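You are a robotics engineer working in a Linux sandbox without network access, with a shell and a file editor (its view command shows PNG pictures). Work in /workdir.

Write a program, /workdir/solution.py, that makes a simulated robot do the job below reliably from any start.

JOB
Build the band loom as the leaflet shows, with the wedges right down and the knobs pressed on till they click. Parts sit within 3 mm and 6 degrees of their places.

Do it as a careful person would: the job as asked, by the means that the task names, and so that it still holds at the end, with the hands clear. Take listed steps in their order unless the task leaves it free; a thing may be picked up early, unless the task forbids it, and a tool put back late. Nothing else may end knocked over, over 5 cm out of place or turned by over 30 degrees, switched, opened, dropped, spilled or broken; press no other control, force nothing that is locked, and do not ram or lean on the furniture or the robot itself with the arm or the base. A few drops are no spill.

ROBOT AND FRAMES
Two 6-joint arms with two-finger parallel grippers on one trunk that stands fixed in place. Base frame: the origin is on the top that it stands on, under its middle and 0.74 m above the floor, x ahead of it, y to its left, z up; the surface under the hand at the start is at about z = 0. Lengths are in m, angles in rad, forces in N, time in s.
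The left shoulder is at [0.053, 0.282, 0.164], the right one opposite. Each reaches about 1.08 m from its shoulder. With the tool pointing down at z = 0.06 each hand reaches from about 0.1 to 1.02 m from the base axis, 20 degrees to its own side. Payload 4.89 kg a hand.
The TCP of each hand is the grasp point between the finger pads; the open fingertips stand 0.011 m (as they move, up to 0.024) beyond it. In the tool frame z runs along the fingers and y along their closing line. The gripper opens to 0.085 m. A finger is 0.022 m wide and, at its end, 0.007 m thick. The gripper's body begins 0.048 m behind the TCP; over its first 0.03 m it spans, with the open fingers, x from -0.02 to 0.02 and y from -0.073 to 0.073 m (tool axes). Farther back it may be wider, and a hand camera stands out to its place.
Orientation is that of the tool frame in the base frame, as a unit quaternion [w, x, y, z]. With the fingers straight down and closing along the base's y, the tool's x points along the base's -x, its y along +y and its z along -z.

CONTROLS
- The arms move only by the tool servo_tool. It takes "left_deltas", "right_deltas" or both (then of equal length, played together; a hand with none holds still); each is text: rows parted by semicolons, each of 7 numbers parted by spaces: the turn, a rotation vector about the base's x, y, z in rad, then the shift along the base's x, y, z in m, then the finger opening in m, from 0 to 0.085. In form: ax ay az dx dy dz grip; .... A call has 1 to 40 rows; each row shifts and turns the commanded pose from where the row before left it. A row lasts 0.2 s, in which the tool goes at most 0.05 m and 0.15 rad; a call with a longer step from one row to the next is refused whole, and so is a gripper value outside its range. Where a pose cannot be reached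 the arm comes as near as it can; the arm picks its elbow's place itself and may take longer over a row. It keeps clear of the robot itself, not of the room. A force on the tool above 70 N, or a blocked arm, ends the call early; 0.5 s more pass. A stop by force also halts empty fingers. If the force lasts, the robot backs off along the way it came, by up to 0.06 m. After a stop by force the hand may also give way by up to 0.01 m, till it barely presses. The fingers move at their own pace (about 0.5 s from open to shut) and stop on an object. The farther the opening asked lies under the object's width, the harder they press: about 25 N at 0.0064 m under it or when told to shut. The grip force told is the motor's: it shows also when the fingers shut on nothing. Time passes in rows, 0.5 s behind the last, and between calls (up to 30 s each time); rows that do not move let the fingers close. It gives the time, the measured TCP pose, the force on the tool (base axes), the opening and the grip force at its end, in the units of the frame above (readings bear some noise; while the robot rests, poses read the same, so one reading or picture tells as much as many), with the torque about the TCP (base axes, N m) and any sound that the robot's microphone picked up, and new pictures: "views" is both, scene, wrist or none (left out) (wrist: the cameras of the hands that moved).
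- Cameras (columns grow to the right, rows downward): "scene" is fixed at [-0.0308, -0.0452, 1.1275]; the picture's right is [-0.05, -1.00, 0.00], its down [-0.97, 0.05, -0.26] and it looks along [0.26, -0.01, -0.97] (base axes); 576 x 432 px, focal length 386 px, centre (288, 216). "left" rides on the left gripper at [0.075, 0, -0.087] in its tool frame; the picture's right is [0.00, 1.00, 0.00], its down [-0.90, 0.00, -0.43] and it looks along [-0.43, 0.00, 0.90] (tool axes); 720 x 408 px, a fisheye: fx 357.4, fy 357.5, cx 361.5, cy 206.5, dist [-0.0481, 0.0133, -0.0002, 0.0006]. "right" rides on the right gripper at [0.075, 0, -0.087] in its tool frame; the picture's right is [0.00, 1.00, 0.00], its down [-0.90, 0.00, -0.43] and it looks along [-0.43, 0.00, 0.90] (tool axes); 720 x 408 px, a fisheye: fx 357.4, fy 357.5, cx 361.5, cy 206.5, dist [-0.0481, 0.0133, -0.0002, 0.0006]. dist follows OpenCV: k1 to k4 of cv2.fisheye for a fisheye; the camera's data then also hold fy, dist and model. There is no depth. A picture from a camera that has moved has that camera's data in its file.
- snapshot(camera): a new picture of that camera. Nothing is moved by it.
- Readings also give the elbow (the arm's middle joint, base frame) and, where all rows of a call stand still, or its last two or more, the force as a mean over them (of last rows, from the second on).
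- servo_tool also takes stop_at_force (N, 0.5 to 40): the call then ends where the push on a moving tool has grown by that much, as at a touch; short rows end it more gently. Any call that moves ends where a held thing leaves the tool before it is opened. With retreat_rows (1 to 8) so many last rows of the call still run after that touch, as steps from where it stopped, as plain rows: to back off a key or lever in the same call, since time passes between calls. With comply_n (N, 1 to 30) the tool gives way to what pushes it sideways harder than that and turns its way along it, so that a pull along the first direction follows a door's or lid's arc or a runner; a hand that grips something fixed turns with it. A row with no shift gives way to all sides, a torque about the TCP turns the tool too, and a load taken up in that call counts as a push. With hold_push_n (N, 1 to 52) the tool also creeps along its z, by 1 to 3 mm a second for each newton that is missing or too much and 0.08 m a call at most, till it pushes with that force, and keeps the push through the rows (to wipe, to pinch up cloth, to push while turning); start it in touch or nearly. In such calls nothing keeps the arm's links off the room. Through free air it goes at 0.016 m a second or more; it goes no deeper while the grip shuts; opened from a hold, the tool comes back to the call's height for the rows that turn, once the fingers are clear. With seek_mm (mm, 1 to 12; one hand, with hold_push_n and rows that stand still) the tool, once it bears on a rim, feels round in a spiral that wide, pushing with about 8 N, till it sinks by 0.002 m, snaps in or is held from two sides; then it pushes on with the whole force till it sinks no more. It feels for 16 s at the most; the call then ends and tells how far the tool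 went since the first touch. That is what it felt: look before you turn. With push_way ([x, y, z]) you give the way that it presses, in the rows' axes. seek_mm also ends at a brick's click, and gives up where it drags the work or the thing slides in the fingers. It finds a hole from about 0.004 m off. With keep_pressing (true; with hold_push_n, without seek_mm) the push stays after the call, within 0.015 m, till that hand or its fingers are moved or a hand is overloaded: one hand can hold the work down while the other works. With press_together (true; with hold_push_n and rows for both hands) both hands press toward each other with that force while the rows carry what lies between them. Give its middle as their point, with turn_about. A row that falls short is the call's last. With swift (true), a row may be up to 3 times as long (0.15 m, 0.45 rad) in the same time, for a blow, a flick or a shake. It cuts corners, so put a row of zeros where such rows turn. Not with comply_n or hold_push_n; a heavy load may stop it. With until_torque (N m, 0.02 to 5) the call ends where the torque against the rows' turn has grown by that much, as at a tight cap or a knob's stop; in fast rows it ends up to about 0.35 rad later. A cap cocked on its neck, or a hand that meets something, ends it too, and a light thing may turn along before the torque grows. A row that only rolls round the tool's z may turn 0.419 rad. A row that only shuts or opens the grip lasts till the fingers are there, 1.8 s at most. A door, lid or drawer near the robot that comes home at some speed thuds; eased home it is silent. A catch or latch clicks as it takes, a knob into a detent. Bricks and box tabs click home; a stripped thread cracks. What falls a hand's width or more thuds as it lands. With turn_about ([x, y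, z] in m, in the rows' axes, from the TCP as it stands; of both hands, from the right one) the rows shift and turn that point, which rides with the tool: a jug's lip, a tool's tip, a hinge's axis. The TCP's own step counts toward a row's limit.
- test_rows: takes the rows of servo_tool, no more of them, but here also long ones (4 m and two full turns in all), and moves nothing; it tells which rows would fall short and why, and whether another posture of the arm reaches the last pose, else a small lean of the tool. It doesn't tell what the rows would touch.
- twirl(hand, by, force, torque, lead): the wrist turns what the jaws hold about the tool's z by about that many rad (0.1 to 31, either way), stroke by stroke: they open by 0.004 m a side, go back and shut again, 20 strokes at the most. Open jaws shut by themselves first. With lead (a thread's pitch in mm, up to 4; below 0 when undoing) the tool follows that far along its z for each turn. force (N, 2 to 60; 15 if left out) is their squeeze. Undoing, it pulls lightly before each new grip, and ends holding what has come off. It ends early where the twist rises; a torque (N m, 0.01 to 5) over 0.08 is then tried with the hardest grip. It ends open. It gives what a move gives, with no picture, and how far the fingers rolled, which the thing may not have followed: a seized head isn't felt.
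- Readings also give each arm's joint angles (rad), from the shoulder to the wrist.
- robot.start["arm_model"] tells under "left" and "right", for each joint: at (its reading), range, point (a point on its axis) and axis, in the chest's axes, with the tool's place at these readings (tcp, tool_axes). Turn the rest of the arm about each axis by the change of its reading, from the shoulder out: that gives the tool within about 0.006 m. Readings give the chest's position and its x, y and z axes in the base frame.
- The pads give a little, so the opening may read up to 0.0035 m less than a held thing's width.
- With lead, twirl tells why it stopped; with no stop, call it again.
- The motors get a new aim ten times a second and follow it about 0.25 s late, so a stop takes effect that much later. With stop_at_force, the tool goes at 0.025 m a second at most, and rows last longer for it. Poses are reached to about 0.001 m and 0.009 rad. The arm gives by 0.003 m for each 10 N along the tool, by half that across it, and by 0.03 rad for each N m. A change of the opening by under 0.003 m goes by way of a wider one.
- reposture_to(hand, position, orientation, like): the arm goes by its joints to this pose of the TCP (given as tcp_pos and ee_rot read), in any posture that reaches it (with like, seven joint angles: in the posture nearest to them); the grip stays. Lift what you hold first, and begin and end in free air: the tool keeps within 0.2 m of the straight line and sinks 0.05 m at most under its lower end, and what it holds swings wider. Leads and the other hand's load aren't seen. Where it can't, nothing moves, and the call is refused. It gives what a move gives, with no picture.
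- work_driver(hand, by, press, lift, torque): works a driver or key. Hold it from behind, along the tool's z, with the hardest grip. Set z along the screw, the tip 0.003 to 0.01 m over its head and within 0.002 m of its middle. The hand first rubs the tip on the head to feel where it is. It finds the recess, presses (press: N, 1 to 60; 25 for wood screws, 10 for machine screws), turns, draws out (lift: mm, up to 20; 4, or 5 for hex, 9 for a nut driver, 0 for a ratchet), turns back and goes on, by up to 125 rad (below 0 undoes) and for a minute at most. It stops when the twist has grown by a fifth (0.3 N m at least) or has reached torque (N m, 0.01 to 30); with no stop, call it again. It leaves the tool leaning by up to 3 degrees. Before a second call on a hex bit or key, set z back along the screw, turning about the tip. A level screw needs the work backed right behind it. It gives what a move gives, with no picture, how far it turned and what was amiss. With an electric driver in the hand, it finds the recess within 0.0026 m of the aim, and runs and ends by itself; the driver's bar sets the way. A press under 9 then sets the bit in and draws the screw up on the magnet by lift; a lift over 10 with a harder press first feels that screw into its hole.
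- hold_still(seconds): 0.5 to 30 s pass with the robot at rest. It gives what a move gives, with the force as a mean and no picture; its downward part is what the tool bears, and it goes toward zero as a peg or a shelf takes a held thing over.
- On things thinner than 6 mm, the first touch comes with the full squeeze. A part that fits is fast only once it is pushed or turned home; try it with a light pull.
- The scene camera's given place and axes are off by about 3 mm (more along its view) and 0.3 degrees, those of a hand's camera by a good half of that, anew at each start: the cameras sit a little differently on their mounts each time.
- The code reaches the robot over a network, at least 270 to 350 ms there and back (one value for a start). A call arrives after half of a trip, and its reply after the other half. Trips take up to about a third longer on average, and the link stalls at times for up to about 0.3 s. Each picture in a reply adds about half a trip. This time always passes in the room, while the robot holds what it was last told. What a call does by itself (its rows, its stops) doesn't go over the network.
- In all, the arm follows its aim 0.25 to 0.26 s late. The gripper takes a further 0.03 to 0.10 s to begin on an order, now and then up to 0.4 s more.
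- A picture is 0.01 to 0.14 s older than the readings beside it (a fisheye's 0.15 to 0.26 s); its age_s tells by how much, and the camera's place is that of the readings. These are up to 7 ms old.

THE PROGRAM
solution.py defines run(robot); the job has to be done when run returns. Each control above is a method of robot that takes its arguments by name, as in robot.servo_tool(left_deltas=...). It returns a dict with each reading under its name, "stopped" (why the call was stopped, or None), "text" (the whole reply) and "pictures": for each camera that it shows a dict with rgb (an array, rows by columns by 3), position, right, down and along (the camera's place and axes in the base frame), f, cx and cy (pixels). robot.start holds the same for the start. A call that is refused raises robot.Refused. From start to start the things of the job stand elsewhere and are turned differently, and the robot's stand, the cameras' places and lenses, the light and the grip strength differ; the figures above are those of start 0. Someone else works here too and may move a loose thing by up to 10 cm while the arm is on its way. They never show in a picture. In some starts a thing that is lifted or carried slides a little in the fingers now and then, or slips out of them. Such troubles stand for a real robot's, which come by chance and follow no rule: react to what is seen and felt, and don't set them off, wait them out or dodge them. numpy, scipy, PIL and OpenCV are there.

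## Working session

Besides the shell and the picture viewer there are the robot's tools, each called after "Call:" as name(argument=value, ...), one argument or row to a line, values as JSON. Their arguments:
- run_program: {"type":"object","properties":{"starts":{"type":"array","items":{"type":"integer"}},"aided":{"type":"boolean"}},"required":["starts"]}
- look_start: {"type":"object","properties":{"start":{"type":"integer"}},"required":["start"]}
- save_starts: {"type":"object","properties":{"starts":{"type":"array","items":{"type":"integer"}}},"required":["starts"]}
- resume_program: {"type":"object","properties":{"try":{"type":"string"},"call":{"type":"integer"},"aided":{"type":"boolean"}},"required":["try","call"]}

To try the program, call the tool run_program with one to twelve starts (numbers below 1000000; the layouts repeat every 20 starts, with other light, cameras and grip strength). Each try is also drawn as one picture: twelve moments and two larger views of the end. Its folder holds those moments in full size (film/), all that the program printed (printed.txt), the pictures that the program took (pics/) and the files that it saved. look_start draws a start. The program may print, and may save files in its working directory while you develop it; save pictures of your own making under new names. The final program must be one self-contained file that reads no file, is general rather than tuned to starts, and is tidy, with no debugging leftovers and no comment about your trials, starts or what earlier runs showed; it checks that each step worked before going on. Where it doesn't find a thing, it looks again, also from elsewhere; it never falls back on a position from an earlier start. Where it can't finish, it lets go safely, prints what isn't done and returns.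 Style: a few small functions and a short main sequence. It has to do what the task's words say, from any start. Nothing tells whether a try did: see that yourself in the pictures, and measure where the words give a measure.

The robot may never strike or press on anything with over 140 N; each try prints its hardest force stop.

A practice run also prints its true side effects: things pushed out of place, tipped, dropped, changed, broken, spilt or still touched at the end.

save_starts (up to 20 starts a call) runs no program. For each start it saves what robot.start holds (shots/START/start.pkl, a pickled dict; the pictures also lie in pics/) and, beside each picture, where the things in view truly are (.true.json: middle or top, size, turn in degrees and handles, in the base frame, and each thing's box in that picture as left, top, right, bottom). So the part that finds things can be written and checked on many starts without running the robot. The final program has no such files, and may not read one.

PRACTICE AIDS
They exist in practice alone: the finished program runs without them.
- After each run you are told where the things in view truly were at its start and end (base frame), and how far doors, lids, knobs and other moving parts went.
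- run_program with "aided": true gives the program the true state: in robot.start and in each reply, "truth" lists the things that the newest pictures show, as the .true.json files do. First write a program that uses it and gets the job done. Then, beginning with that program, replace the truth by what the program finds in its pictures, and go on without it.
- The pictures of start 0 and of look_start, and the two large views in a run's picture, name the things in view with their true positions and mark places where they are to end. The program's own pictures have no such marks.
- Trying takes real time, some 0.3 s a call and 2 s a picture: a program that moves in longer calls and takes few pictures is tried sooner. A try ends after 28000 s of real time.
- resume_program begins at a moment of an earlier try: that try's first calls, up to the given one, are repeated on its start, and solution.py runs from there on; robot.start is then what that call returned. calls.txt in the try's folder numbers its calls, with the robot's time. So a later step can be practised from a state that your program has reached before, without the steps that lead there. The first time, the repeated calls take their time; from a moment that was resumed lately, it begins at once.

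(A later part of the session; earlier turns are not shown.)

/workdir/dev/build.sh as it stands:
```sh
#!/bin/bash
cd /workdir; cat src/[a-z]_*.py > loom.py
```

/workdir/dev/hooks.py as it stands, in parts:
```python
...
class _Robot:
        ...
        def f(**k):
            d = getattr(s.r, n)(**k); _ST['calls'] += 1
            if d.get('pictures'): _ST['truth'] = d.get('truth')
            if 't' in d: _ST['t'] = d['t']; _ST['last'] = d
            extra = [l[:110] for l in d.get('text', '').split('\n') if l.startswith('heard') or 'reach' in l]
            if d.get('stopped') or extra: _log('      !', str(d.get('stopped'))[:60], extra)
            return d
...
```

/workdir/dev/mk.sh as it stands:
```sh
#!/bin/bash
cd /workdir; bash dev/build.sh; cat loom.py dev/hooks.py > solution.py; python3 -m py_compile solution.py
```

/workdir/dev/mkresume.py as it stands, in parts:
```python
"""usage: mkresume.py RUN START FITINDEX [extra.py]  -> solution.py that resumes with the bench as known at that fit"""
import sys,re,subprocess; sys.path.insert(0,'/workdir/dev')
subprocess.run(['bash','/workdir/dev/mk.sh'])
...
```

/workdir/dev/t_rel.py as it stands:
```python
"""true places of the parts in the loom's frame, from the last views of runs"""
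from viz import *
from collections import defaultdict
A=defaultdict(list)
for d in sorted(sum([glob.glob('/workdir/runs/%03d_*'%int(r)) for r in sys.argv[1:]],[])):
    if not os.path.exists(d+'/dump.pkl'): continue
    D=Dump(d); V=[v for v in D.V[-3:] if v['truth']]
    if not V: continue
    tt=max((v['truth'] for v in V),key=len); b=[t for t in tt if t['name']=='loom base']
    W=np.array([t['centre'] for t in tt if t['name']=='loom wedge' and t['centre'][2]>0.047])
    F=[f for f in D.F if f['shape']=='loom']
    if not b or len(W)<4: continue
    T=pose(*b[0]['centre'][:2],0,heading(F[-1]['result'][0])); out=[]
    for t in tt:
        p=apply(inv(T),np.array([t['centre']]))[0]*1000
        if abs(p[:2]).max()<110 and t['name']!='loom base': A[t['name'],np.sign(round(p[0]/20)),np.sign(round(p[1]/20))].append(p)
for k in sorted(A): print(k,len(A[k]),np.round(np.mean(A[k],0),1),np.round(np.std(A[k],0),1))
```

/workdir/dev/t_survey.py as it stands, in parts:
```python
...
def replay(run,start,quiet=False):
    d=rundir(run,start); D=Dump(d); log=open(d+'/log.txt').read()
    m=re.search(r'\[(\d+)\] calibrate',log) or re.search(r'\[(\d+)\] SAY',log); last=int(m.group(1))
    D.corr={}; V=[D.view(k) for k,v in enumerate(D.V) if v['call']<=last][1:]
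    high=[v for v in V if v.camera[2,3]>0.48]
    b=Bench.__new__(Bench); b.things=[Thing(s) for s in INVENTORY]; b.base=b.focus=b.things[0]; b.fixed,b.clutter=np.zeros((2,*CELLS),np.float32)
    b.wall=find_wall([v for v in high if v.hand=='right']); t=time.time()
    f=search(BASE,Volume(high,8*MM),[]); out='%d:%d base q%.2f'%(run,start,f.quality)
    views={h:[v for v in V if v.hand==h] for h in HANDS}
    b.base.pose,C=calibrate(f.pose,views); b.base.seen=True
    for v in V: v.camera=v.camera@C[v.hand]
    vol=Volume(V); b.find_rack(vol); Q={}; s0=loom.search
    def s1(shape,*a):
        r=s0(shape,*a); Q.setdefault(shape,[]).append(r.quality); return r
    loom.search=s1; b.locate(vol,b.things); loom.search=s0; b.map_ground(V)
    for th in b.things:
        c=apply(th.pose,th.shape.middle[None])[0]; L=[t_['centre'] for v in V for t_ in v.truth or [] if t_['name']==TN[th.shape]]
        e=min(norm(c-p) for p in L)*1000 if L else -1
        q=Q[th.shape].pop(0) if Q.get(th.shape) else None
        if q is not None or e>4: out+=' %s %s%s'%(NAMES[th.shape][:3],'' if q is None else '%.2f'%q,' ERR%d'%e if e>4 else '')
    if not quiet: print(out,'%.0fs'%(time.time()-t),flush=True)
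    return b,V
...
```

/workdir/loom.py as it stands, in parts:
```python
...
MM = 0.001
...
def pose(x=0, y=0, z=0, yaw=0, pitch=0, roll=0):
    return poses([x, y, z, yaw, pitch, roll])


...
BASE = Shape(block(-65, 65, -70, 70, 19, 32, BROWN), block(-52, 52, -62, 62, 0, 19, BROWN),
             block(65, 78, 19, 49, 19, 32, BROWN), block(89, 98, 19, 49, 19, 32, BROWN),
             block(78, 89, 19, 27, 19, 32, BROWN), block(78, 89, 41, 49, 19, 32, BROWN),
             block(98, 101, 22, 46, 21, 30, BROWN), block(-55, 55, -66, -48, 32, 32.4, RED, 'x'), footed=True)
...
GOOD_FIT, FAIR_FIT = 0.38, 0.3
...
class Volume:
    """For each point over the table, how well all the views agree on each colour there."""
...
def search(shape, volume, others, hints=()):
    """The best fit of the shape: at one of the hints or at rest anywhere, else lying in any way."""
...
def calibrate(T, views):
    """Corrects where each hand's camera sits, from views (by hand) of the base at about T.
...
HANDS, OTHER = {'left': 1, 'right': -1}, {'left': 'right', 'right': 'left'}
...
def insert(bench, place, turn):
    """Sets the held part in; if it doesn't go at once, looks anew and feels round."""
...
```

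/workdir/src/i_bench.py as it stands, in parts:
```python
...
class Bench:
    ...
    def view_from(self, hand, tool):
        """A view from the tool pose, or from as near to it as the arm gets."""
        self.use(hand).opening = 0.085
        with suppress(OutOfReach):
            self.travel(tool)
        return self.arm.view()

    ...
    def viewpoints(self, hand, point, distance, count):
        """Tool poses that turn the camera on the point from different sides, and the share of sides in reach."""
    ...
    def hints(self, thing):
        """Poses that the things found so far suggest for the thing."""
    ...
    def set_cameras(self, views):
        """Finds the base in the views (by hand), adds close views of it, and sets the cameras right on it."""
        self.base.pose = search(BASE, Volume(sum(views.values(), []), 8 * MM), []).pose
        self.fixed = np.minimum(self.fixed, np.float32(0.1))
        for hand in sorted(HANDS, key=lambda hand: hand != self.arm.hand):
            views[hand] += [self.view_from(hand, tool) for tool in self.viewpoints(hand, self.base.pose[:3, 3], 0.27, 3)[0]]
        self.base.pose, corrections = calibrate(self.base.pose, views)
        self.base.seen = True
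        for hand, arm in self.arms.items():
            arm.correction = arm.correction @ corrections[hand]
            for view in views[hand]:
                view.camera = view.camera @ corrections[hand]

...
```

View /workdir/a.png

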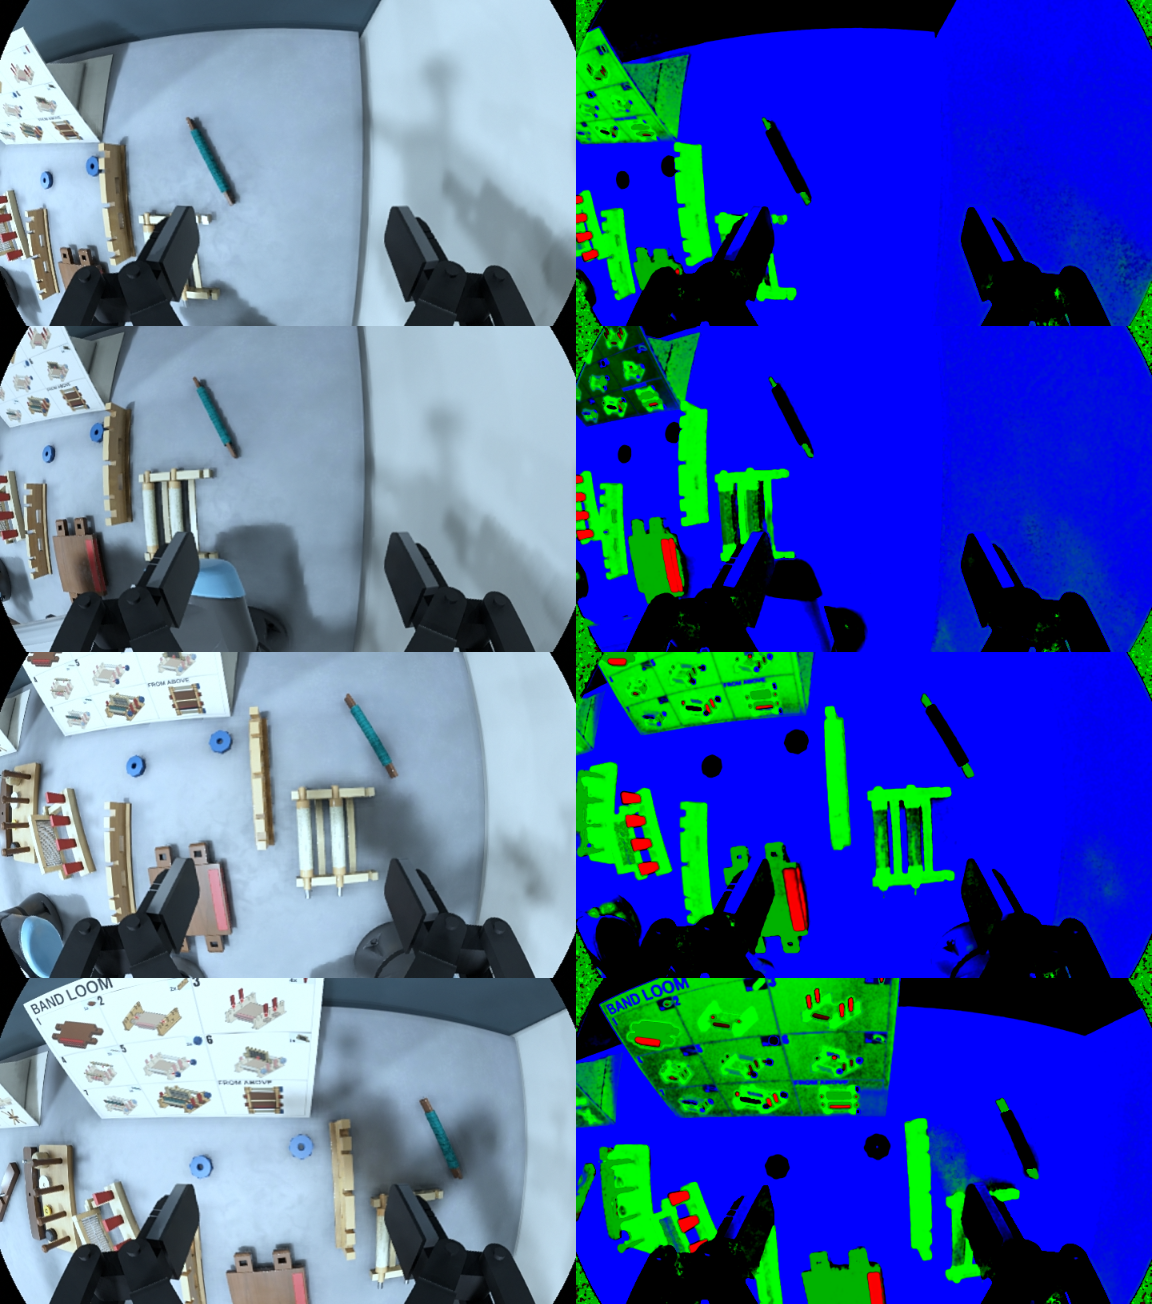

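```bash
cd /workdir; export OMP_NUM_THREADS=1; python3 - <<'E'
import sys; sys.path.insert(0,'/workdir/dev'); from sub import *
sub('src/i_bench.py',"""        self.base.pose = search(BASE, Volume(sum(views.values(), []), 8 * MM), []).pose
        self.fixed = np.minimum(self.fixed, np.float32(0.1))
        for hand in sorted(HANDS, key=lambda hand: hand != self.arm.hand):
            views[hand] += [self.view_from(hand, tool) for tool in self.viewpoints(hand, self.base.pose[:3, 3], 0.27, 3)[0]]
        self.base.pose, corrections = calibrate(self.base.pose, views)
""","""        def find_base():
            return search(BASE, Volume(sum(views.values(), []), 8 * MM), [], self.hints(self.base)).pose

        self.base.pose, self.fixed = find_base(), np.minimum(self.fixed, np.float32(0.1))
        for hand in sorted(HANDS, key=lambda hand: hand != self.arm.hand):
            tools, _ = self.viewpoints(hand, self.base.pose[:3, 3], 0.27, 3)
            views[hand] += [self.view_from(hand, tool) for tool in tools]
        self.base.pose, corrections = calibrate(find_base(), views)
""")
sub('dev/t_survey.py',"    b.base.pose,C=calibrate(f.pose,views)","    f=search(BASE,Volume(V,8*MM),[],[f.pose]); out+=' q%.2f'%f.quality\n    b.base.pose,C=calibrate(f.pose,views)")
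E
bash dev/build.sh; cat dev/t_plan.py | head -80; (python3 dev/t_survey.py 25:85 25:85 25:85 > /tmp/o1 2>&1 &  python3 dev/t_plan.py 0 5 > /tmp/o2 2>&1; wait); cat /tmp/o1 /tmp/o2 | cut -c1-250
```

```text
from t_lay import *
import time,traceback
class Fake:
    def __init__(s,i):
        s.start=pickle.load(open(f'/workdir/shots/{i}/start.pkl','rb')); s.T={h:parked(h) for h in HANDS}; s.calls=0; s.rows=0
        s.start.update(s.reply('left',0.085)); s.start.update(s.reply('right',0.085))
    def reply(s,h,w): return {h+'_tcp_pos':s.T[h][:3,3],h+'_ee_rot':np.roll(Rotation.from_matrix(s.T[h][:3,:3]).as_quat(),1),h+'_width':w,'stopped':None,'text':'snap'}
    def servo_tool(s,stop_at_force=None,hold_push_n=None,push_way=None,**k):
        (key,txt),=k.items(); h=key.split('_')[0]; R=np.array([[float(v) for v in r.split()] for r in txt.split(';')]); assert len(R)<=40
        assert norm(R[:,3:6],axis=1).max()<=0.05 and norm(R[:,:3],axis=1).max()<=0.15
        s.calls+=1; s.rows+=len(R)
        for r in R: s.T[h]=moved(s.T[h],r[:6])
        return s.reply(h,R[-1,6] or s.b.arms[h].grasp.width)
EV=[]
def explore(b):
    b.arms['left'].robot.b=b; tt=all_truth(I); P=[t for t in map(truth_pose,tt) if t]
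    for th in b.things:
        k=next((k for k,(s,T) in enumerate(P) if s is th.shape),None)
        if k is not None: th.pose=P.pop(k)[1]; th.seen=True
    for th in b.things:
        if th.pose is None:
            if th.shape is RACK:
                H=b.all(HEDDLE)[0].pose; th.pose=min([pose(*H[:2,3],0,heading(H)+k)@pose(y=-.0325) for k in (0,np.pi)],key=lambda T:norm((T@pose(y=-.0375))[:2,3]-np.mean([w.pose[:2,3] for w in b.all(WEDGE)],0)))
            else: th.pose=pose(*b.all(BEAM)[0].pose[:2,3],0,heading(b.all(BEAM)[0].pose)); th.pose=pose(y=min(t.pose[1,3] for t in b.all(BEAM))-th.pose[1,3])@th.pose@pose(x=0.0)
    x,y=np.indices(CELLS)*CELL+CORNER[:,None,None]; b.fixed[:]=0
    for t in tt:
        if 'leaflet' in t['name']:
            a=t['yaw']*DEG+np.pi/2; u=(x-t['centre'][0])*np.cos(a)+(y-t['centre'][1])*np.sin(a)+0.0965; v=-(x-t['centre'][0])*np.sin(a)+(y-t['centre'][1])*np.cos(a)
            b.fixed=np.maximum(b.fixed,np.clip(u*np.tan(55*DEG),0,0.27)*(abs(v)<0.22)).astype(np.float32)
        elif truth_pose(t) is None: b.clutter[np.hypot(x-t['centre'][0],y-t['centre'][1])<0.02]=0.125
    b.fixed[np.hypot(x,y)<0.05]=0.1; b.fixed[np.hypot(x-0.06,abs(y)-0.42)<0.08]=0.1
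    b.wall=[t['centre'][1] for t in tt if t['name']=='yarn peg'][0]-1.06+0.004; b.fixed[y<b.wall]=0.1
    b.clutter[(y>0.68)|(y<-0.92)|(x<0)]=0.125
    b.explored=True; global B,START; B=b; START=b.solids()
Bench.explore=explore; Bench.refit=lambda *a,**k:True; Arm.view=lambda s:None; loom.look_in_hand=lambda *a:None; loom.fit=lambda s,T,*a:Fit(T,1,1)
Bench.look_again=lambda *a:None; loom.stand_on_table=lambda a:a.push(-8*MM*UP,2*MM); Fake.Refused=KeyError
def wrap(name,after):
    f=getattr(loom,name)
    def g(*a,**k):
        r=f(*a,**k); after(r,*a,**k); return r
    setattr(loom,name,g)
TR=[]
def on_route(r,hand,start,goal,hull,terrain,low):
    c=links_of(hand,np.array(r))[0][:,3:,1].min()-terrain.wall
    if c<0.062: EV.append('[WALL %d]'%(c*1000))
    if low:
        P=np.array(r); z=apply(P,hull)[...,2].min(1); EV.append('^%d'%(z.max()*1000)); TR.append(P[:,:3,3])
wrap('route',on_route)
wrap('pick',lambda r,b,t,p:EV.append(' %s%s%s'%(p.hand[0].upper(),NAMES[t.shape][:2],'' if b.arm.tool[2,2]<-0.99 else '/%d'%(np.arccos(-b.arm.tool[2,2])/DEG))))
wrap('put_aside',lambda r,b,t:(EV.append('*'),ASIDE.append((t.shape,t.pose))))
wrap('choose_site',lambda r,base,*a:EV.append('site %d,%d,%d'%(*(r-base)[:2,3]*1000,wrapped(heading(r)-heading(base))/DEG)))
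ims=[]
import os
if os.environ.get('V'): wrap('plan_move',lambda r,s,*a:EV.append('(%.1f)'%r.cost))
_pa=loom.put_aside
def pa(*a):
    if a[1].moves>2:
        b,t=a; filled=[o.place for o in b.things]
        for p in sum(STEPS,[]):
            if p.shape is t.shape and p not in filled:
                print('into',np.round((b.site@p.home)[:3,3],2),np.round(costs_into(p,b.site[None],b.terrain(t))[0],1).tolist(),np.round(costs_into(p,b.site[None],b.terrain(b.base,*[o for o in b.things if o.place or o.shape is KNOB]))[0],1).tolist())
                for o in b.things:
                    if o is not t and (o.place or o is b.base):
                        c=costs_into(p,b.site[None],b.terrain(*[q for q in b.things if q is not o and (q.place or q is b.base or q is t)]))[0]
                        print(NAMES[o.shape],np.round((inv(b.site)@o.pose)[:3,3],3),np.round(c[1],1))
        print('at',np.round(t.pose[:3,3],3),np.round(costs_at(t.shape,t.pose[None],b.terrain(t))[0],1).tolist())
        raise RuntimeError('loop')
    return _pa(*a)
loom.put_aside=pa
def shape_on(im,s,T,col):
    cv2.polylines(im,[cv2.convexHull(np.array([px(p) for p in apply(T,s.outline)]))],True,col,1)
for I in map(int,sys.argv[1:]):
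    EV.clear(); TR.clear(); ASIDE=[]; F=Fake(I); t=time.time()
    try: loom.run(F)
    except Exception: print(traceback.format_exc()[-300:])
    print(I,''.join(EV),'| %d calls %d rows %.0fs'%(F.calls,F.rows,time.time()-t),flush=True)
    im=canvas()
    for s,T in START: shape_on(im,s,T,(0,150,0))
    for t_ in all_truth(I):
        if truth_pose(t_) is None: rect(im,t_,(0,0,255))
25:85 base q0.55 q0.35 kno 0.58 kno 0.64 shu 0.65 sid 0.61 sid 0.62 bea 0.57 bea 0.56 bea 0.75 44s
25:85 base q0.30 q0.35 kno 0.57 kno 0.66 shu 0.65 sid 0.61 sid 0.62 bea 0.56 bea 0.56 bea 0.75 45s
25:85 base q0.18 q0.35 kno 0.57 kno 0.64 shu 0.65 sid 0.61 sid 0.62 bea 0.57 bea 0.56 bea 0.75 44s
The loom is built.
0 site -1,26,1 Rba Rsi^9 Lsi^12 Lwe^82 Lwe^84 Lwe^85 Lwe^84 Rbe/20^88 Rbe/20^87 Rkn/44^72 Lkn^85* Lkn/44^29* Lkn^86 Lhe^110 Rsh/20^28* Rsh^122 | 167 calls 1550 rows 77s
The loom is built.
5 site 85,-9,0 Rba Rsi^25 Rsi^40 Lwe^84 Lwe^86 Lwe^84 Lwe^83 Rbe^86 Rbe/20^106 Rkn/44^72 Lkn/45^72 Lhe^110 Rsh^104 | 145 calls 1485 rows 58s
```

```bash
cd /workdir; export OMP_NUM_THREADS=1; python3 - <<'E'
import sys; sys.path.insert(0,'/workdir/dev'); from sub import *
sub('src/i_bench.py',"""            return search(BASE, Volume(sum(views.values(), []), 8 * MM), [], self.hints(self.base)).pose

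        self.base.pose, self.fixed = find_base(), np.minimum(self.fixed, np.float32(0.1))
""","""            return search(BASE, Volume(sum(views.values(), []), 8 * MM), [])

        found = find_base()
        self.base.pose, self.fixed = found.pose, np.minimum(self.fixed, np.float32(0.1))
""")
sub('src/i_bench.py',"""        self.base.pose, corrections = calibrate(find_base(), views)
""","""        self.base.pose, corrections = calibrate((found if found.quality > GOOD_FIT else find_base()).pose, views)
""")
sub('dev/t_survey.py',"    f=search(BASE,Volume(V,8*MM),[],[f.pose]);","    f=f if f.quality>GOOD_FIT else search(BASE,Volume(V,8*MM),[]);")
E
bash dev/mk.sh; python3 -c "import solution"
```

```text
(no output)
```

Call:
run_program(
  starts=[94,85,88,97,86,87],
  aided=true,
)

```text
start 94: the program ran to its end; ended at 877 s after 303 calls; force stops 0; side effects: none; picture: runs/026_start94/film.png
truly, at the start (base frame, m): loom base middle [0.27, -0.357, 0.016], turned -166.0 degrees; loom side middle [0.27, -0.201, 0.033], turned -96.0 degrees; loom side middle [0.419, -0.584, 0.033], turned 8.0 degrees; loom wedge middle [0.152, -0.117, 0.045], turned -88.0 degrees; loom wedge middle [0.201, -0.115, 0.045], turned -88.0 degrees; loom wedge middle [0.251, -0.113, 0.045], turned -88.0 degrees; loom wedge middle [0.301, -0.112, 0.045], turned -88.0 degrees; heddle middle [0.224, -0.045, 0.05], turned 2.0 degrees; loom beam middle [0.206, -0.58, 0.02], turned -87.0 degrees; loom beam middle [0.21, -0.635, 0.02], turned -87.0 degrees; stick shuttle middle [0.259, -0.786, 0.014], turned 26.0 degrees; beam knob middle [0.43, -0.336, 0.008], turned -72.0 degrees; beam knob middle [0.444, -0.411, 0.008], turned 50.0 degrees; loom leaflet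 middle [0.6, -0.395, 0.133], turned -91.0 degrees; yarn peg middle [0.43, 0.08, 0.058], turned -90.0 degrees; yarn peg middle [0.37, 0.08, 0.058], turned -90.0 degrees
truly, at the end (base frame, m): loom base middle [0.313, -0.362, 0.016], turned 75.0 degrees; loom side middle [0.332, -0.291, 0.033], turned -106.0 degrees; loom side middle [0.294, -0.432, 0.033], turned 75.0 degrees; loom wedge middle [0.258, -0.434, 0.049], turned -105.0 degrees; loom wedge middle [0.323, -0.452, 0.049], turned -105.0 degrees; loom wedge middle [0.302, -0.272, 0.049], turned -105.0 degrees; loom wedge middle [0.368, -0.289, 0.049], turned -105.0 degrees; heddle middle [0.313, -0.364, 0.082], turned 75.0 degrees; loom beam middle [0.226, -0.331, 0.052], turned 165.0 degrees; loom beam middle [0.404, -0.378, 0.052], turned 165.0 degrees; stick shuttle middle [0.373, -0.38, 0.061], turned 75.0 degrees; beam knob middle [0.426, -0.296, 0.052], turned 165.0 degrees; beam knob middle [0.248, -0.249, 0.052], turned 165.0 degrees; loom leaflet middle [0.6, -0.395, 0.133], turned -91.0 degrees; swift leaflet middle [0.609, 0.4, 0.133], turned -90.0 degrees; studded swift foot middle [0.32, 0.4, 0.017], turned -45.0 degrees
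The loom is built.

start 85: the program ran to its end; ended at 656 s after 235 calls; force stops 0; side effects: none; picture: runs/026_start85/film.png
truly, at the start (base frame, m): loom base middle [0.183, -0.042, 0.016], turned 7.0 degrees; loom side middle [0.246, 0.104, 0.033], turned 89.0 degrees; loom side middle [0.394, -0.17, 0.033], turned -86.0 degrees; loom wedge middle [0.23, 0.21, 0.045], turned -68.0 degrees; loom wedge middle [0.276, 0.229, 0.045], turned -68.0 degrees; loom wedge middle [0.323, 0.247, 0.045], turned -68.0 degrees; loom wedge middle [0.369, 0.265, 0.045], turned -68.0 degrees; heddle middle [0.274, 0.303, 0.05], turned 22.0 degrees; loom beam middle [0.288, -0.246, 0.02], turned -86.0 degrees; loom beam middle [0.291, -0.301, 0.02], turned -86.0 degrees; stick shuttle middle [0.477, -0.364, 0.014], turned 29.0 degrees; beam knob middle [0.428, 0.076, 0.008], turned -74.0 degrees; beam knob middle [0.464, -0.098, 0.008], turned -106.0 degrees; loom leaflet middle [0.613, 0.096, 0.133], turned -91.0 degrees; yarn peg middle [0.43, 0.43, 0.058], turned -90.0 degrees; beam holder middle [0.299, -0.297, 0.013], turned -86.0 degrees
truly, at the end (base frame, m): loom base middle [0.262, -0.039, 0.016], turned 8.0 degrees; loom side middle [0.189, -0.049, 0.033], turned 8.0 degrees; loom side middle [0.334, -0.029, 0.033], turned -172.0 degrees; loom wedge middle [0.183, -0.084, 0.049], turned 8.0 degrees; loom wedge middle [0.35, -0.061, 0.049], turned 7.0 degrees; loom wedge middle [0.173, -0.016, 0.049], turned 8.0 degrees; loom wedge middle [0.341, 0.005, 0.049], turned 8.0 degrees; heddle middle [0.262, -0.039, 0.082], turned 8.0 degrees; loom beam middle [0.284, -0.129, 0.052], turned 98.0 degrees; loom beam middle [0.255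, 0.053, 0.052], turned 98.0 degrees; stick shuttle middle [0.27, -0.101, 0.061], turned 8.0 degrees; beam knob middle [0.339, 0.065, 0.052], turned -82.0 degrees; beam knob middle [0.368, -0.117, 0.052], turned -81.0 degrees; yarn peg middle [0.43, 0.43, 0.058], turned -90.0 degrees; yarn peg middle [0.37, 0.43, 0.058], turned -90.0 degrees; yarn peg middle [0.31, 0.43, 0.058], turned -90.0 degrees
The loom is built.

start 88: the program ran to its end; ended at 718 s after 258 calls; force stops 0; side effects: none; picture: runs/026_start88/film.png
truly, at the start (base frame, m): loom base middle [0.295, -0.258, 0.016], turned -89.0 degrees; loom side middle [0.119, -0.23, 0.033], turned 37.0 degrees; loom side middle [0.294, -0.418, 0.033], turned 94.0 degrees; loom wedge middle [0.234, -0.01, 0.045], turned -87.0 degrees; loom wedge middle [0.284, -0.007, 0.045], turned -87.0 degrees; loom wedge middle [0.334, -0.004, 0.045], turned -87.0 degrees; loom wedge middle [0.383, -0.001, 0.045], turned -87.0 degrees; heddle middle [0.305, 0.064, 0.05], turned 3.0 degrees; loom beam middle [0.309, -0.48, 0.02], turned -94.0 degrees; loom beam middle [0.305, -0.535, 0.02], turned -94.0 degrees; stick shuttle middle [0.454, -0.661, 0.014], turned 173.0 degrees; beam knob middle [0.436, -0.134, 0.008], turned -168.0 degrees; beam knob middle [0.421, -0.248, 0.008], turned -70.0 degrees; wedge holder middle [0.306, 0.032, 0.014], turned -87.0 degrees; yarn peg middle [0.37, 0.18, 0.058], turned -90.0 degrees; yarn peg middle [0.43, 0.18, 0.058], turned -90.0 degrees
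truly, at the end (base frame, m): loom base middle [0.31, -0.21, 0.016], turned -64.0 degrees; loom side middle [0.278, -0.144, 0.033], turned -65.0 degrees; loom side middle [0.342, -0.276, 0.033], turned 116.0 degrees; loom wedge middle [0.243, -0.148, 0.049], turned -65.0 degrees; loom wedge middle [0.304, -0.119, 0.049], turned -65.0 degrees; loom wedge middle [0.316, -0.3, 0.049], turned -64.0 degrees; loom wedge middle [0.377, -0.271, 0.049], turned -64.0 degrees; heddle middle [0.31, -0.209, 0.082], turned -64.0 degrees; loom beam middle [0.397, -0.179, 0.052], turned 26.0 degrees; loom beam middle [0.23, -0.255, 0.052], turned 26.0 degrees; stick shuttle middle [0.253, -0.235, 0.061], turned 116.0 degrees; beam knob middle [0.267, -0.331, 0.052], turned -154.0 degrees; beam knob middle [0.433, -0.255, 0.052], turned 26.0 degrees; axle post middle [0.43, 0.24, 0.059], turned -90.0 degrees; yarn peg middle [0.43, 0.18, 0.058], turned -90.0 degrees; yarn peg middle [0.37, 0.18, 0.058], turned -90.0 degrees
Not done: knob not clicked.

start 97: the program ran to its end; ended at 30 s after 12 calls; force stops 0; side effects: none; picture: runs/026_start97/film.png
truly, at the start (base frame, m): loom base middle [0.291, 0.102, 0.016], turned -90.0 degrees; loom side middle [0.173, 0.182, 0.033], turned 4.0 degrees; loom side middle [0.248, -0.06, 0.033], turned 84.0 degrees; loom wedge middle [0.293, 0.363, 0.045], turned -109.0 degrees; loom wedge middle [0.34, 0.347, 0.045], turned -109.0 degrees; loom wedge middle [0.388, 0.331, 0.045], turned -109.0 degrees; loom wedge middle [0.435, 0.315, 0.045], turned -109.0 degrees; heddle middle [0.386, 0.405, 0.05], turned -19.0 degrees; loom beam middle [0.208, -0.157, 0.02], turned -85.0 degrees; loom beam middle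 [0.212, -0.212, 0.02], turned -85.0 degrees; stick shuttle middle [0.343, -0.377, 0.014], turned -26.0 degrees; beam knob middle [0.423, 0.17, 0.008], turned -152.0 degrees; beam knob middle [0.404, -0.009, 0.008], turned -115.0 degrees; loom leaflet middle [0.597, 0.022, 0.133], turned -93.0 degrees; yarn peg middle [0.43, 0.53, 0.058], turned -90.0 degrees; yarn peg middle [0.37, 0.53, 0.058], turned -90.0 degrees
truly, at the end (base frame, m): loom base middle [0.291, 0.102, 0.016], turned -90.0 degrees; loom side middle [0.173, 0.182, 0.033], turned 4.0 degrees; loom side middle [0.248, -0.06, 0.033], turned 84.0 degrees; loom wedge middle [0.293, 0.363, 0.045], turned -109.0 degrees; loom wedge middle [0.34, 0.347, 0.045], turned -109.0 degrees; loom wedge middle [0.388, 0.331, 0.045], turned -109.0 degrees; loom wedge middle [0.435, 0.315, 0.045], turned -109.0 degrees; heddle middle [0.386, 0.405, 0.05], turned -19.0 degrees; loom beam middle [0.208, -0.157, 0.02], turned -85.0 degrees; loom beam middle [0.212, -0.212, 0.02], turned -85.0 degrees; stick shuttle middle [0.343, -0.377, 0.014], turned -26.0 degrees; beam knob middle [0.423, 0.17, 0.008], turned -152.0 degrees; beam knob middle [0.404, -0.009, 0.008], turned -115.0 degrees; wedge holder middle [0.376, 0.374, 0.014], turned -109.0 degrees; yarn peg middle [0.43, 0.53, 0.058], turned -90.0 degrees; yarn peg middle [0.37, 0.53, 0.058], turned -90.0 degrees
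Not done: side not in place, side not in place, wedge not in

start 86: the program ran to its end; ended at 857 s after 285 calls; force stops 0; side effects: none; picture: runs/026_start86/film.png
truly, at the start (base frame, m): loom base middle [0.303, -0.051, 0.016], turned -105.0 degrees; loom side middle [0.161, -0.054, 0.033], turned -9.0 degrees; loom side middle [0.321, -0.227, 0.033], turned -92.0 degrees; loom wedge middle [0.14, 0.206, 0.045], turned -110.0 degrees; loom wedge middle [0.187, 0.189, 0.045], turned -110.0 degrees; loom wedge middle [0.234, 0.172, 0.045], turned -110.0 degrees; loom wedge middle [0.281, 0.156, 0.045], turned -110.0 degrees; heddle middle [0.234, 0.247, 0.05], turned -20.0 degrees; loom beam middle [0.334, -0.29, 0.02], turned -91.0 degrees; loom beam middle [0.333, -0.345, 0.02], turned -91.0 degrees; stick shuttle middle [0.471, -0.453, 0.014], turned -2.0 degrees; beam knob middle [0.442, -0.088, 0.008], turned 158.0 degrees; beam knob middle [0.452, -0.155, 0.008], turned 19.0 degrees; loom leaflet middle [0.599, -0.07, 0.133], turned -90.0 degrees; beam holder middle [0.342, -0.342, 0.013], turned -91.0 degrees; yarn peg middle [0.43, 0.38, 0.058], turned -90.0 degrees
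truly, at the end (base frame, m): loom base middle [0.303, -0.049, 0.016], turned -104.0 degrees; loom side middle [0.285, -0.12, 0.033], turned 76.0 degrees; loom side middle [0.322, 0.022, 0.033], turned -105.0 degrees; loom wedge middle [0.315, -0.139, 0.049], turned -104.0 degrees; loom wedge middle [0.25, -0.122, 0.049], turned -104.0 degrees; loom wedge middle [0.356, 0.024, 0.049], turned -105.0 degrees; loom wedge middle [0.291, 0.041, 0.049], turned -105.0 degrees; heddle middle [0.304, -0.049, 0.082], turned -104.0 degrees; loom beam middle [0.39, -0.082, 0.052], turned -15.0 degrees; loom beam middle [0.213, -0.031, 0.052], turned -14.0 degrees; stick shuttle middle [0.243, -0.037, 0.061], turned 76.0 degrees; beam knob middle [0.369, -0.164, 0.052], turned 165.0 degrees; beam knob middle [0.192, -0.114, 0.052], turned -14.0 degrees; yarn peg middle [0.43, 0.38, 0.058], turned -90.0 degrees; yarn peg middle [0.37, 0.38, 0.058], turned -90.0 degrees; yarn peg middle [0.31, 0.38, 0.058], turned -90.0 degrees
Not done: beam not in place.

start 87: the program ran to its end; ended at 31 s after 12 calls; force stops 0; side effects: none; picture: runs/026_start87/film.png
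truly, at the start (base frame, m): loom base middle [0.306, 0.079, 0.016], turned -95.0 degrees; loom side middle [0.152, 0.271, 0.033], turned 173.0 degrees; loom side middle [0.195, -0.097, 0.033], turned -107.0 degrees; loom wedge middle [0.291, 0.258, 0.045], turned -81.0 degrees; loom wedge middle [0.341, 0.266, 0.045], turned -81.0 degrees; loom wedge middle [0.39, 0.274, 0.045], turned -81.0 degrees; loom wedge middle [0.439, 0.282, 0.045], turned -81.0 degrees; heddle middle [0.355, 0.339, 0.05], turned 9.0 degrees; loom beam middle [0.26, -0.193, 0.02], turned -99.0 degrees; loom beam middle [0.251, -0.248, 0.02], turned -99.0 degrees; stick shuttle middle [0.205, -0.373, 0.014], turned -14.0 degrees; beam knob middle [0.432, 0.12, 0.008], turned 24.0 degrees; beam knob middle [0.394, -0.069, 0.008], turned 73.0 degrees; loom leaflet middle [0.578, 0.042, 0.133], turned -91.0 degrees; yarn peg middle [0.43, 0.48, 0.058], turned -90.0 degrees; yarn peg middle [0.37, 0.48, 0.058], turned -90.0 degrees
truly, at the end (base frame, m): loom base middle [0.306, 0.079, 0.016], turned -95.0 degrees; loom side middle [0.152, 0.271, 0.033], turned 173.0 degrees; loom side middle [0.195, -0.097, 0.033], turned -107.0 degrees; loom wedge middle [0.291, 0.258, 0.045], turned -81.0 degrees; loom wedge middle [0.341, 0.266, 0.045], turned -81.0 degrees; loom wedge middle [0.39, 0.274, 0.045], turned -81.0 degrees; loom wedge middle [0.439, 0.282, 0.045], turned -81.0 degrees; heddle middle [0.355, 0.339, 0.05], turned 9.0 degrees; loom beam middle [0.26, -0.193, 0.02], turned -99.0 degrees; loom beam middle [0.251, -0.248, 0.02], turned -99.0 degrees; stick shuttle middle [0.205, -0.373, 0.014], turned -14.0 degrees; beam knob middle [0.432, 0.12, 0.008], turned 24.0 degrees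; beam knob middle [0.394, -0.069, 0.008], turned 73.0 degrees; yarn peg middle [0.43, 0.48, 0.058], turned -90.0 degrees; yarn peg middle [0.37, 0.48, 0.058], turned -90.0 degrees; yarn peg middle [0.31, 0.48, 0.058], turned -90.0 degrees
Not done: side not in place, side not in place, wedge not in
```

```bash
cd /workdir; for s in 97 87; do cat runs/026_start$s/log.txt | cut -c1-200; done; for s in 94 85 88 86; do echo == $s; grep -E "SAY|ASIDE|site|END|CRASH|search|wall" runs/026_start$s/log.txt | cut -c1-140; done; python3 dev/t_rel.py 26
```

```text
[4] wall -0.800
[5]       ! stopped in row 6 (right hand): the arm was blocked (forearm  []
[5] SAY Trouble: the right arm was stopped: stopped in row 6 (right hand): the arm was blocked (forearm on something outside); the commanded pose is now the measured one.
[7]       ! stopped in row 5 (right hand): the arm was blocked (forearm  []
[7] SAY Trouble: the right arm was stopped: stopped in row 5 (right hand): the arm was blocked (forearm on something outside); the commanded pose is now the measured one.
[9]       ! stopped in row 3 (right hand): the arm was blocked (forearm  []
[9] SAY Trouble: the right arm was stopped: stopped in row 3 (right hand): the arm was blocked (forearm on something outside); the commanded pose is now the measured one.
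[11]       ! stopped in row 3 (right hand): the arm was blocked (forearm  []
[11] SAY Trouble: the right arm was stopped: stopped in row 3 (right hand): the arm was blocked (forearm on something outside); the commanded pose is now the measured one.
[12]       ! stopped in row 3 (right hand): the arm was blocked (forearm  []
[12] SAY Trouble: the right arm was stopped: stopped in row 3 (right hand): the arm was blocked (forearm on something outside); the commanded pose is now the measured one.
[12] SAY Not done: side not in place, side not in place, wedge not in place, wedge not in place, wedge not in place, wedge not in place, beam not in place, beam not in place, knob not in place, knob n
[12] END t=30 cpu=2
[4] wall -0.800
[5]       ! stopped in row 9 (right hand): the arm was blocked (forearm  []
[5] SAY Trouble: the right arm was stopped: stopped in row 9 (right hand): the arm was blocked (forearm on something outside); the commanded pose is now the measured one.
[7]       ! stopped in row 6 (right hand): the arm was blocked (forearm  []
[7] SAY Trouble: the right arm was stopped: stopped in row 6 (right hand): the arm was blocked (forearm on something outside); the commanded pose is now the measured one.
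[9]       ! stopped in row 3 (right hand): the arm was blocked (forearm  []
[9] SAY Trouble: the right arm was stopped: stopped in row 3 (right hand): the arm was blocked (forearm on something outside); the commanded pose is now the measured one.
[11]       ! stopped in row 3 (right hand): the arm was blocked (forearm  []
[11] SAY Trouble: the right arm was stopped: stopped in row 3 (right hand): the arm was blocked (forearm on something outside); the commanded pose is now the measured one.
[12]       ! stopped in row 3 (right hand): the arm was blocked (forearm  []
[12] SAY Trouble: the right arm was stopped: stopped in row 3 (right hand): the arm was blocked (forearm on something outside); the commanded pose is now the measured one.
[12] SAY Not done: side not in place, side not in place, wedge not in place, wedge not in place, wedge not in place, wedge not in place, beam not in place, beam not in place, knob not in place, knob n
[12] END t=30 cpu=2
== 94
[4] wall -0.972
[29] wall -0.974
[29]   search base q0.57 n2361 at 271 -355 0 err 1 2 0
[36]   search kit q0.58 n1980 at 226 -78 0 err 1 -1 0
[36]   search knob q0.60 n460 at 445 -412 8 err 1 -1 0
[36]   search knob q0.64 n399 at 431 -337 8 err 1 -1 0
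[36]   search shuttle q0.65 n438 at 260 -788 0 err 1 -2 -1
[36]   search wedge q0.10 n304 at 206 -312 43 err -7 -191 -7
[36]   search side q0.69 n1081 at 421 -585 0 err 2 -1 0
[36]   search side q0.63 n1422 at 271 -202 0 err 1 -1 -0
[36]   search beam q0.54 n702 at 219 -636 20 err 1 -2 1
[36]   search beam q0.53 n756 at 216 -581 20 err 3 -2 1
[36]   search beam cradle q0.69 n825 at 219 -635 0 err 1 -3 -0
[42]   search wedge q0.68 n89 at 152 -118 6 err 0 -1 -0
[42] site 35 -3 -118
[42] ASIDE knob
[167] ASIDE beam
[212] ASIDE knob
[275] SAY Trouble: the beam does not sit in its place.
[282]   search beam q0.51 n425 at 224 -341 51 err 1 -1 -1
[303] SAY The loom is built.
[303] END t=876 cpu=139
== 85
[4] wall -0.640
[29] wall -0.632
[29]   search base q0.49 n2280 at 183 -44 0 err 0 -2 0
[42]   search kit q0.57 n1404 at 285 273 0 err -1 -0 -0
[42]   search knob q0.60 n416 at 429 76 8 err 1 -0 0
[42]   search knob q0.63 n461 at 464 -99 8 err 0 -1 0
[42]   search shuttle q0.61 n638 at 477 -364 0 err -0 -0 -1
[42]   search side q0.57 n1800 at 394 -171 0 err 0 -1 0
[42]   search side q0.55 n1519 at 246 103 0 err -0 -1 0
[42]   search beam q0.55 n673 at 299 -301 20 err 1 -1 1
[42]   search beam q0.49 n616 at 296 -246 20 err 0 -0 1
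[42]   search beam cradle q0.70 n814 at 299 -300 0 err 0 -3 -0
[42] site 79 5 0
[235] SAY The loom is built.
[235] END t=656 cpu=109
== 88
[4] wall -0.868
[29] wall -0.868
[29]   search base q0.40 n2104 at 294 -253 0 err -1 5 0
[42]   search kit q0.57 n1816 at 306 33 0 err 0 1 -0
[42]   search knob q0.59 n443 at 436 -133 8 err 0 1 0
[42]   search knob q0.53 n369 at 421 -247 8 err -0 1 0
[42]   search shuttle q0.56 n482 at 453 -660 0 err -1 1 -1
[42]   search side q0.54 n1493 at 293 -417 0 err -1 1 0
[42]   search side q0.61 n1222 at 119 -229 0 err -0 1 0
[42]   search beam q0.52 n714 at 313 -534 20 err -0 1 1
[42]   search beam q0.52 n602 at 316 -479 20 err -0 1 1
[42]   search beam cradle q0.64 n858 at 313 -533 0 err -1 -0 -1
[42] site 17 42 25
[42] ASIDE knob
[236] SAY Trouble: the knob does not sit in its place.
[243]   search knob q0.47 n224 at 266 -330 53 err -1 1 1
[243] SAY Trouble: there is no way to pinch the knob.
[250] SAY Trouble: there is no way to pinch the knob.
[257] SAY Trouble: there is no way to pinch the knob.
[258] SAY Not done: knob not clicked.
[258] END t=717 cpu=131
== 86
[4] wall -0.680
[29] wall -0.680
[29]   search base q0.49 n2069 at 307 -52 0 err 4 -1 0
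[42]   search kit q0.67 n2108 at 223 216 0 err 0 -0 -0
[42]   search knob q0.59 n360 at 452 -156 8 err 0 -1 0
[42]   search knob q0.54 n428 at 443 -89 8 err 1 -1 0
[42]   search shuttle q0.66 n453 at 472 -455 0 err 1 -2 -1
[42]   search side q0.67 n1248 at 321 -229 0 err 0 -2 0
[42]   search side q0.60 n1371 at 161 -55 0 err 0 -1 0
[42]   search beam q0.58 n822 at 342 -346 20 err 1 -1 1
[42]   search beam q0.54 n763 at 342 -291 20 err 1 -1 1
[42]   search beam cradle q0.77 n822 at 342 -345 0 err -0 -3 -0
[42] site 2 15 0
[52] ASIDE knob
[57] SAY Trouble: the grip missed the knob.
[65]   search knob q0.65 n335 at 416 -28 8 err 0 -1 0
[65] site 0 0 0
[65] ASIDE knob
[207] ASIDE knob
[270] SAY Trouble: the beam does not sit in its place.
[277]   search beam q0.73 n35 at 437 -92 11 err 45 -17 -41
[277] ASIDE beam
[277] SAY Trouble: there is no way to move the beam.
[284]   search beam q0.48 n190 at 215 -24 52 err 0 -0 -0
[284] ASIDE beam
[284] SAY Trouble: there is no way to move the beam.
[285] SAY Not done: beam not in place.
[285] END t=857 cpu=179
('beam knob', np.int64(1), np.int64(-1)) 4 [ 92.  -91.7  52. ] [1.6 0.4 0. ]
('beam knob', np.int64(1), np.int64(1)) 4 [93. 92. 52.] [1.6 0.7 0. ]
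('heddle', np.int64(0), np.int64(0)) 4 [-0.8  0.2 82. ] [0.7 0.5 0. ]
('loom beam', np.int64(0), np.int64(-1)) 4 [  7.  -91.9  52. ] [1.7 0.2 0. ]
('loom beam', np.int64(0), np.int64(1)) 2 [ 6.7 92.1 52. ] [0.8 0.  0. ]
('loom beam', np.int64(1), np.int64(1)) 2 [10.1 92.1 52. ] [0.1 0.4 0. ]
('loom side', np.int64(-1), np.int64(0)) 4 [-73.3   0.3  33. ] [0.4 0.1 0. ]
('loom side', np.int64(1), np.int64(0)) 4 [73.2  0.1 33. ] [0.3 0.2 0. ]
('loom wedge', np.int64(-1), np.int64(-1)) 4 [-84.5 -33.5  49. ] [0.4 0.5 0. ]
('loom wedge', np.int64(-1), np.int64(1)) 4 [-84.3  34.3  49. ] [0.4 0.8 0. ]
('loom wedge', np.int64(1), np.int64(-1)) 4 [ 84.1 -33.8  49. ] [0.4 0.5 0. ]
('loom wedge', np.int64(1), np.int64(1)) 4 [84.2 33.6 49. ] [0.1 0.6 0. ]
('stick shuttle', np.int64(0), np.int64(-1)) 4 [ -0.4 -62.1  61. ] [2.3 0.6 0. ]
```

```bash
cd /workdir; cat dev/t_rel.py
```

```text
"""true places of the parts in the loom's frame, from the last views of runs"""
from viz import *
from collections import defaultdict
A=defaultdict(list)
for d in sorted(sum([glob.glob('/workdir/runs/%03d_*'%int(r)) for r in sys.argv[1:]],[])):
    if not os.path.exists(d+'/dump.pkl'): continue
    D=Dump(d); V=[v for v in D.V[-3:] if v['truth']]
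    if not V: continue
    tt=max((v['truth'] for v in V),key=len); b=[t for t in tt if t['name']=='loom base']
    W=np.array([t['centre'] for t in tt if t['name']=='loom wedge' and t['centre'][2]>0.047])
    F=[f for f in D.F if f['shape']=='loom']
    if not b or len(W)<4: continue
    T=pose(*b[0]['centre'][:2],0,heading(F[-1]['result'][0])); out=[]
    for t in tt:
        p=apply(inv(T),np.array([t['centre']]))[0]*1000
        if abs(p[:2]).max()<110 and t['name']!='loom base': A[t['name'],np.sign(round(p[0]/20)),np.sign(round(p[1]/20))].append(p)
for k in sorted(A): print(k,len(A[k]),np.round(np.mean(A[k],0),1),np.round(np.std(A[k],0),1))
```

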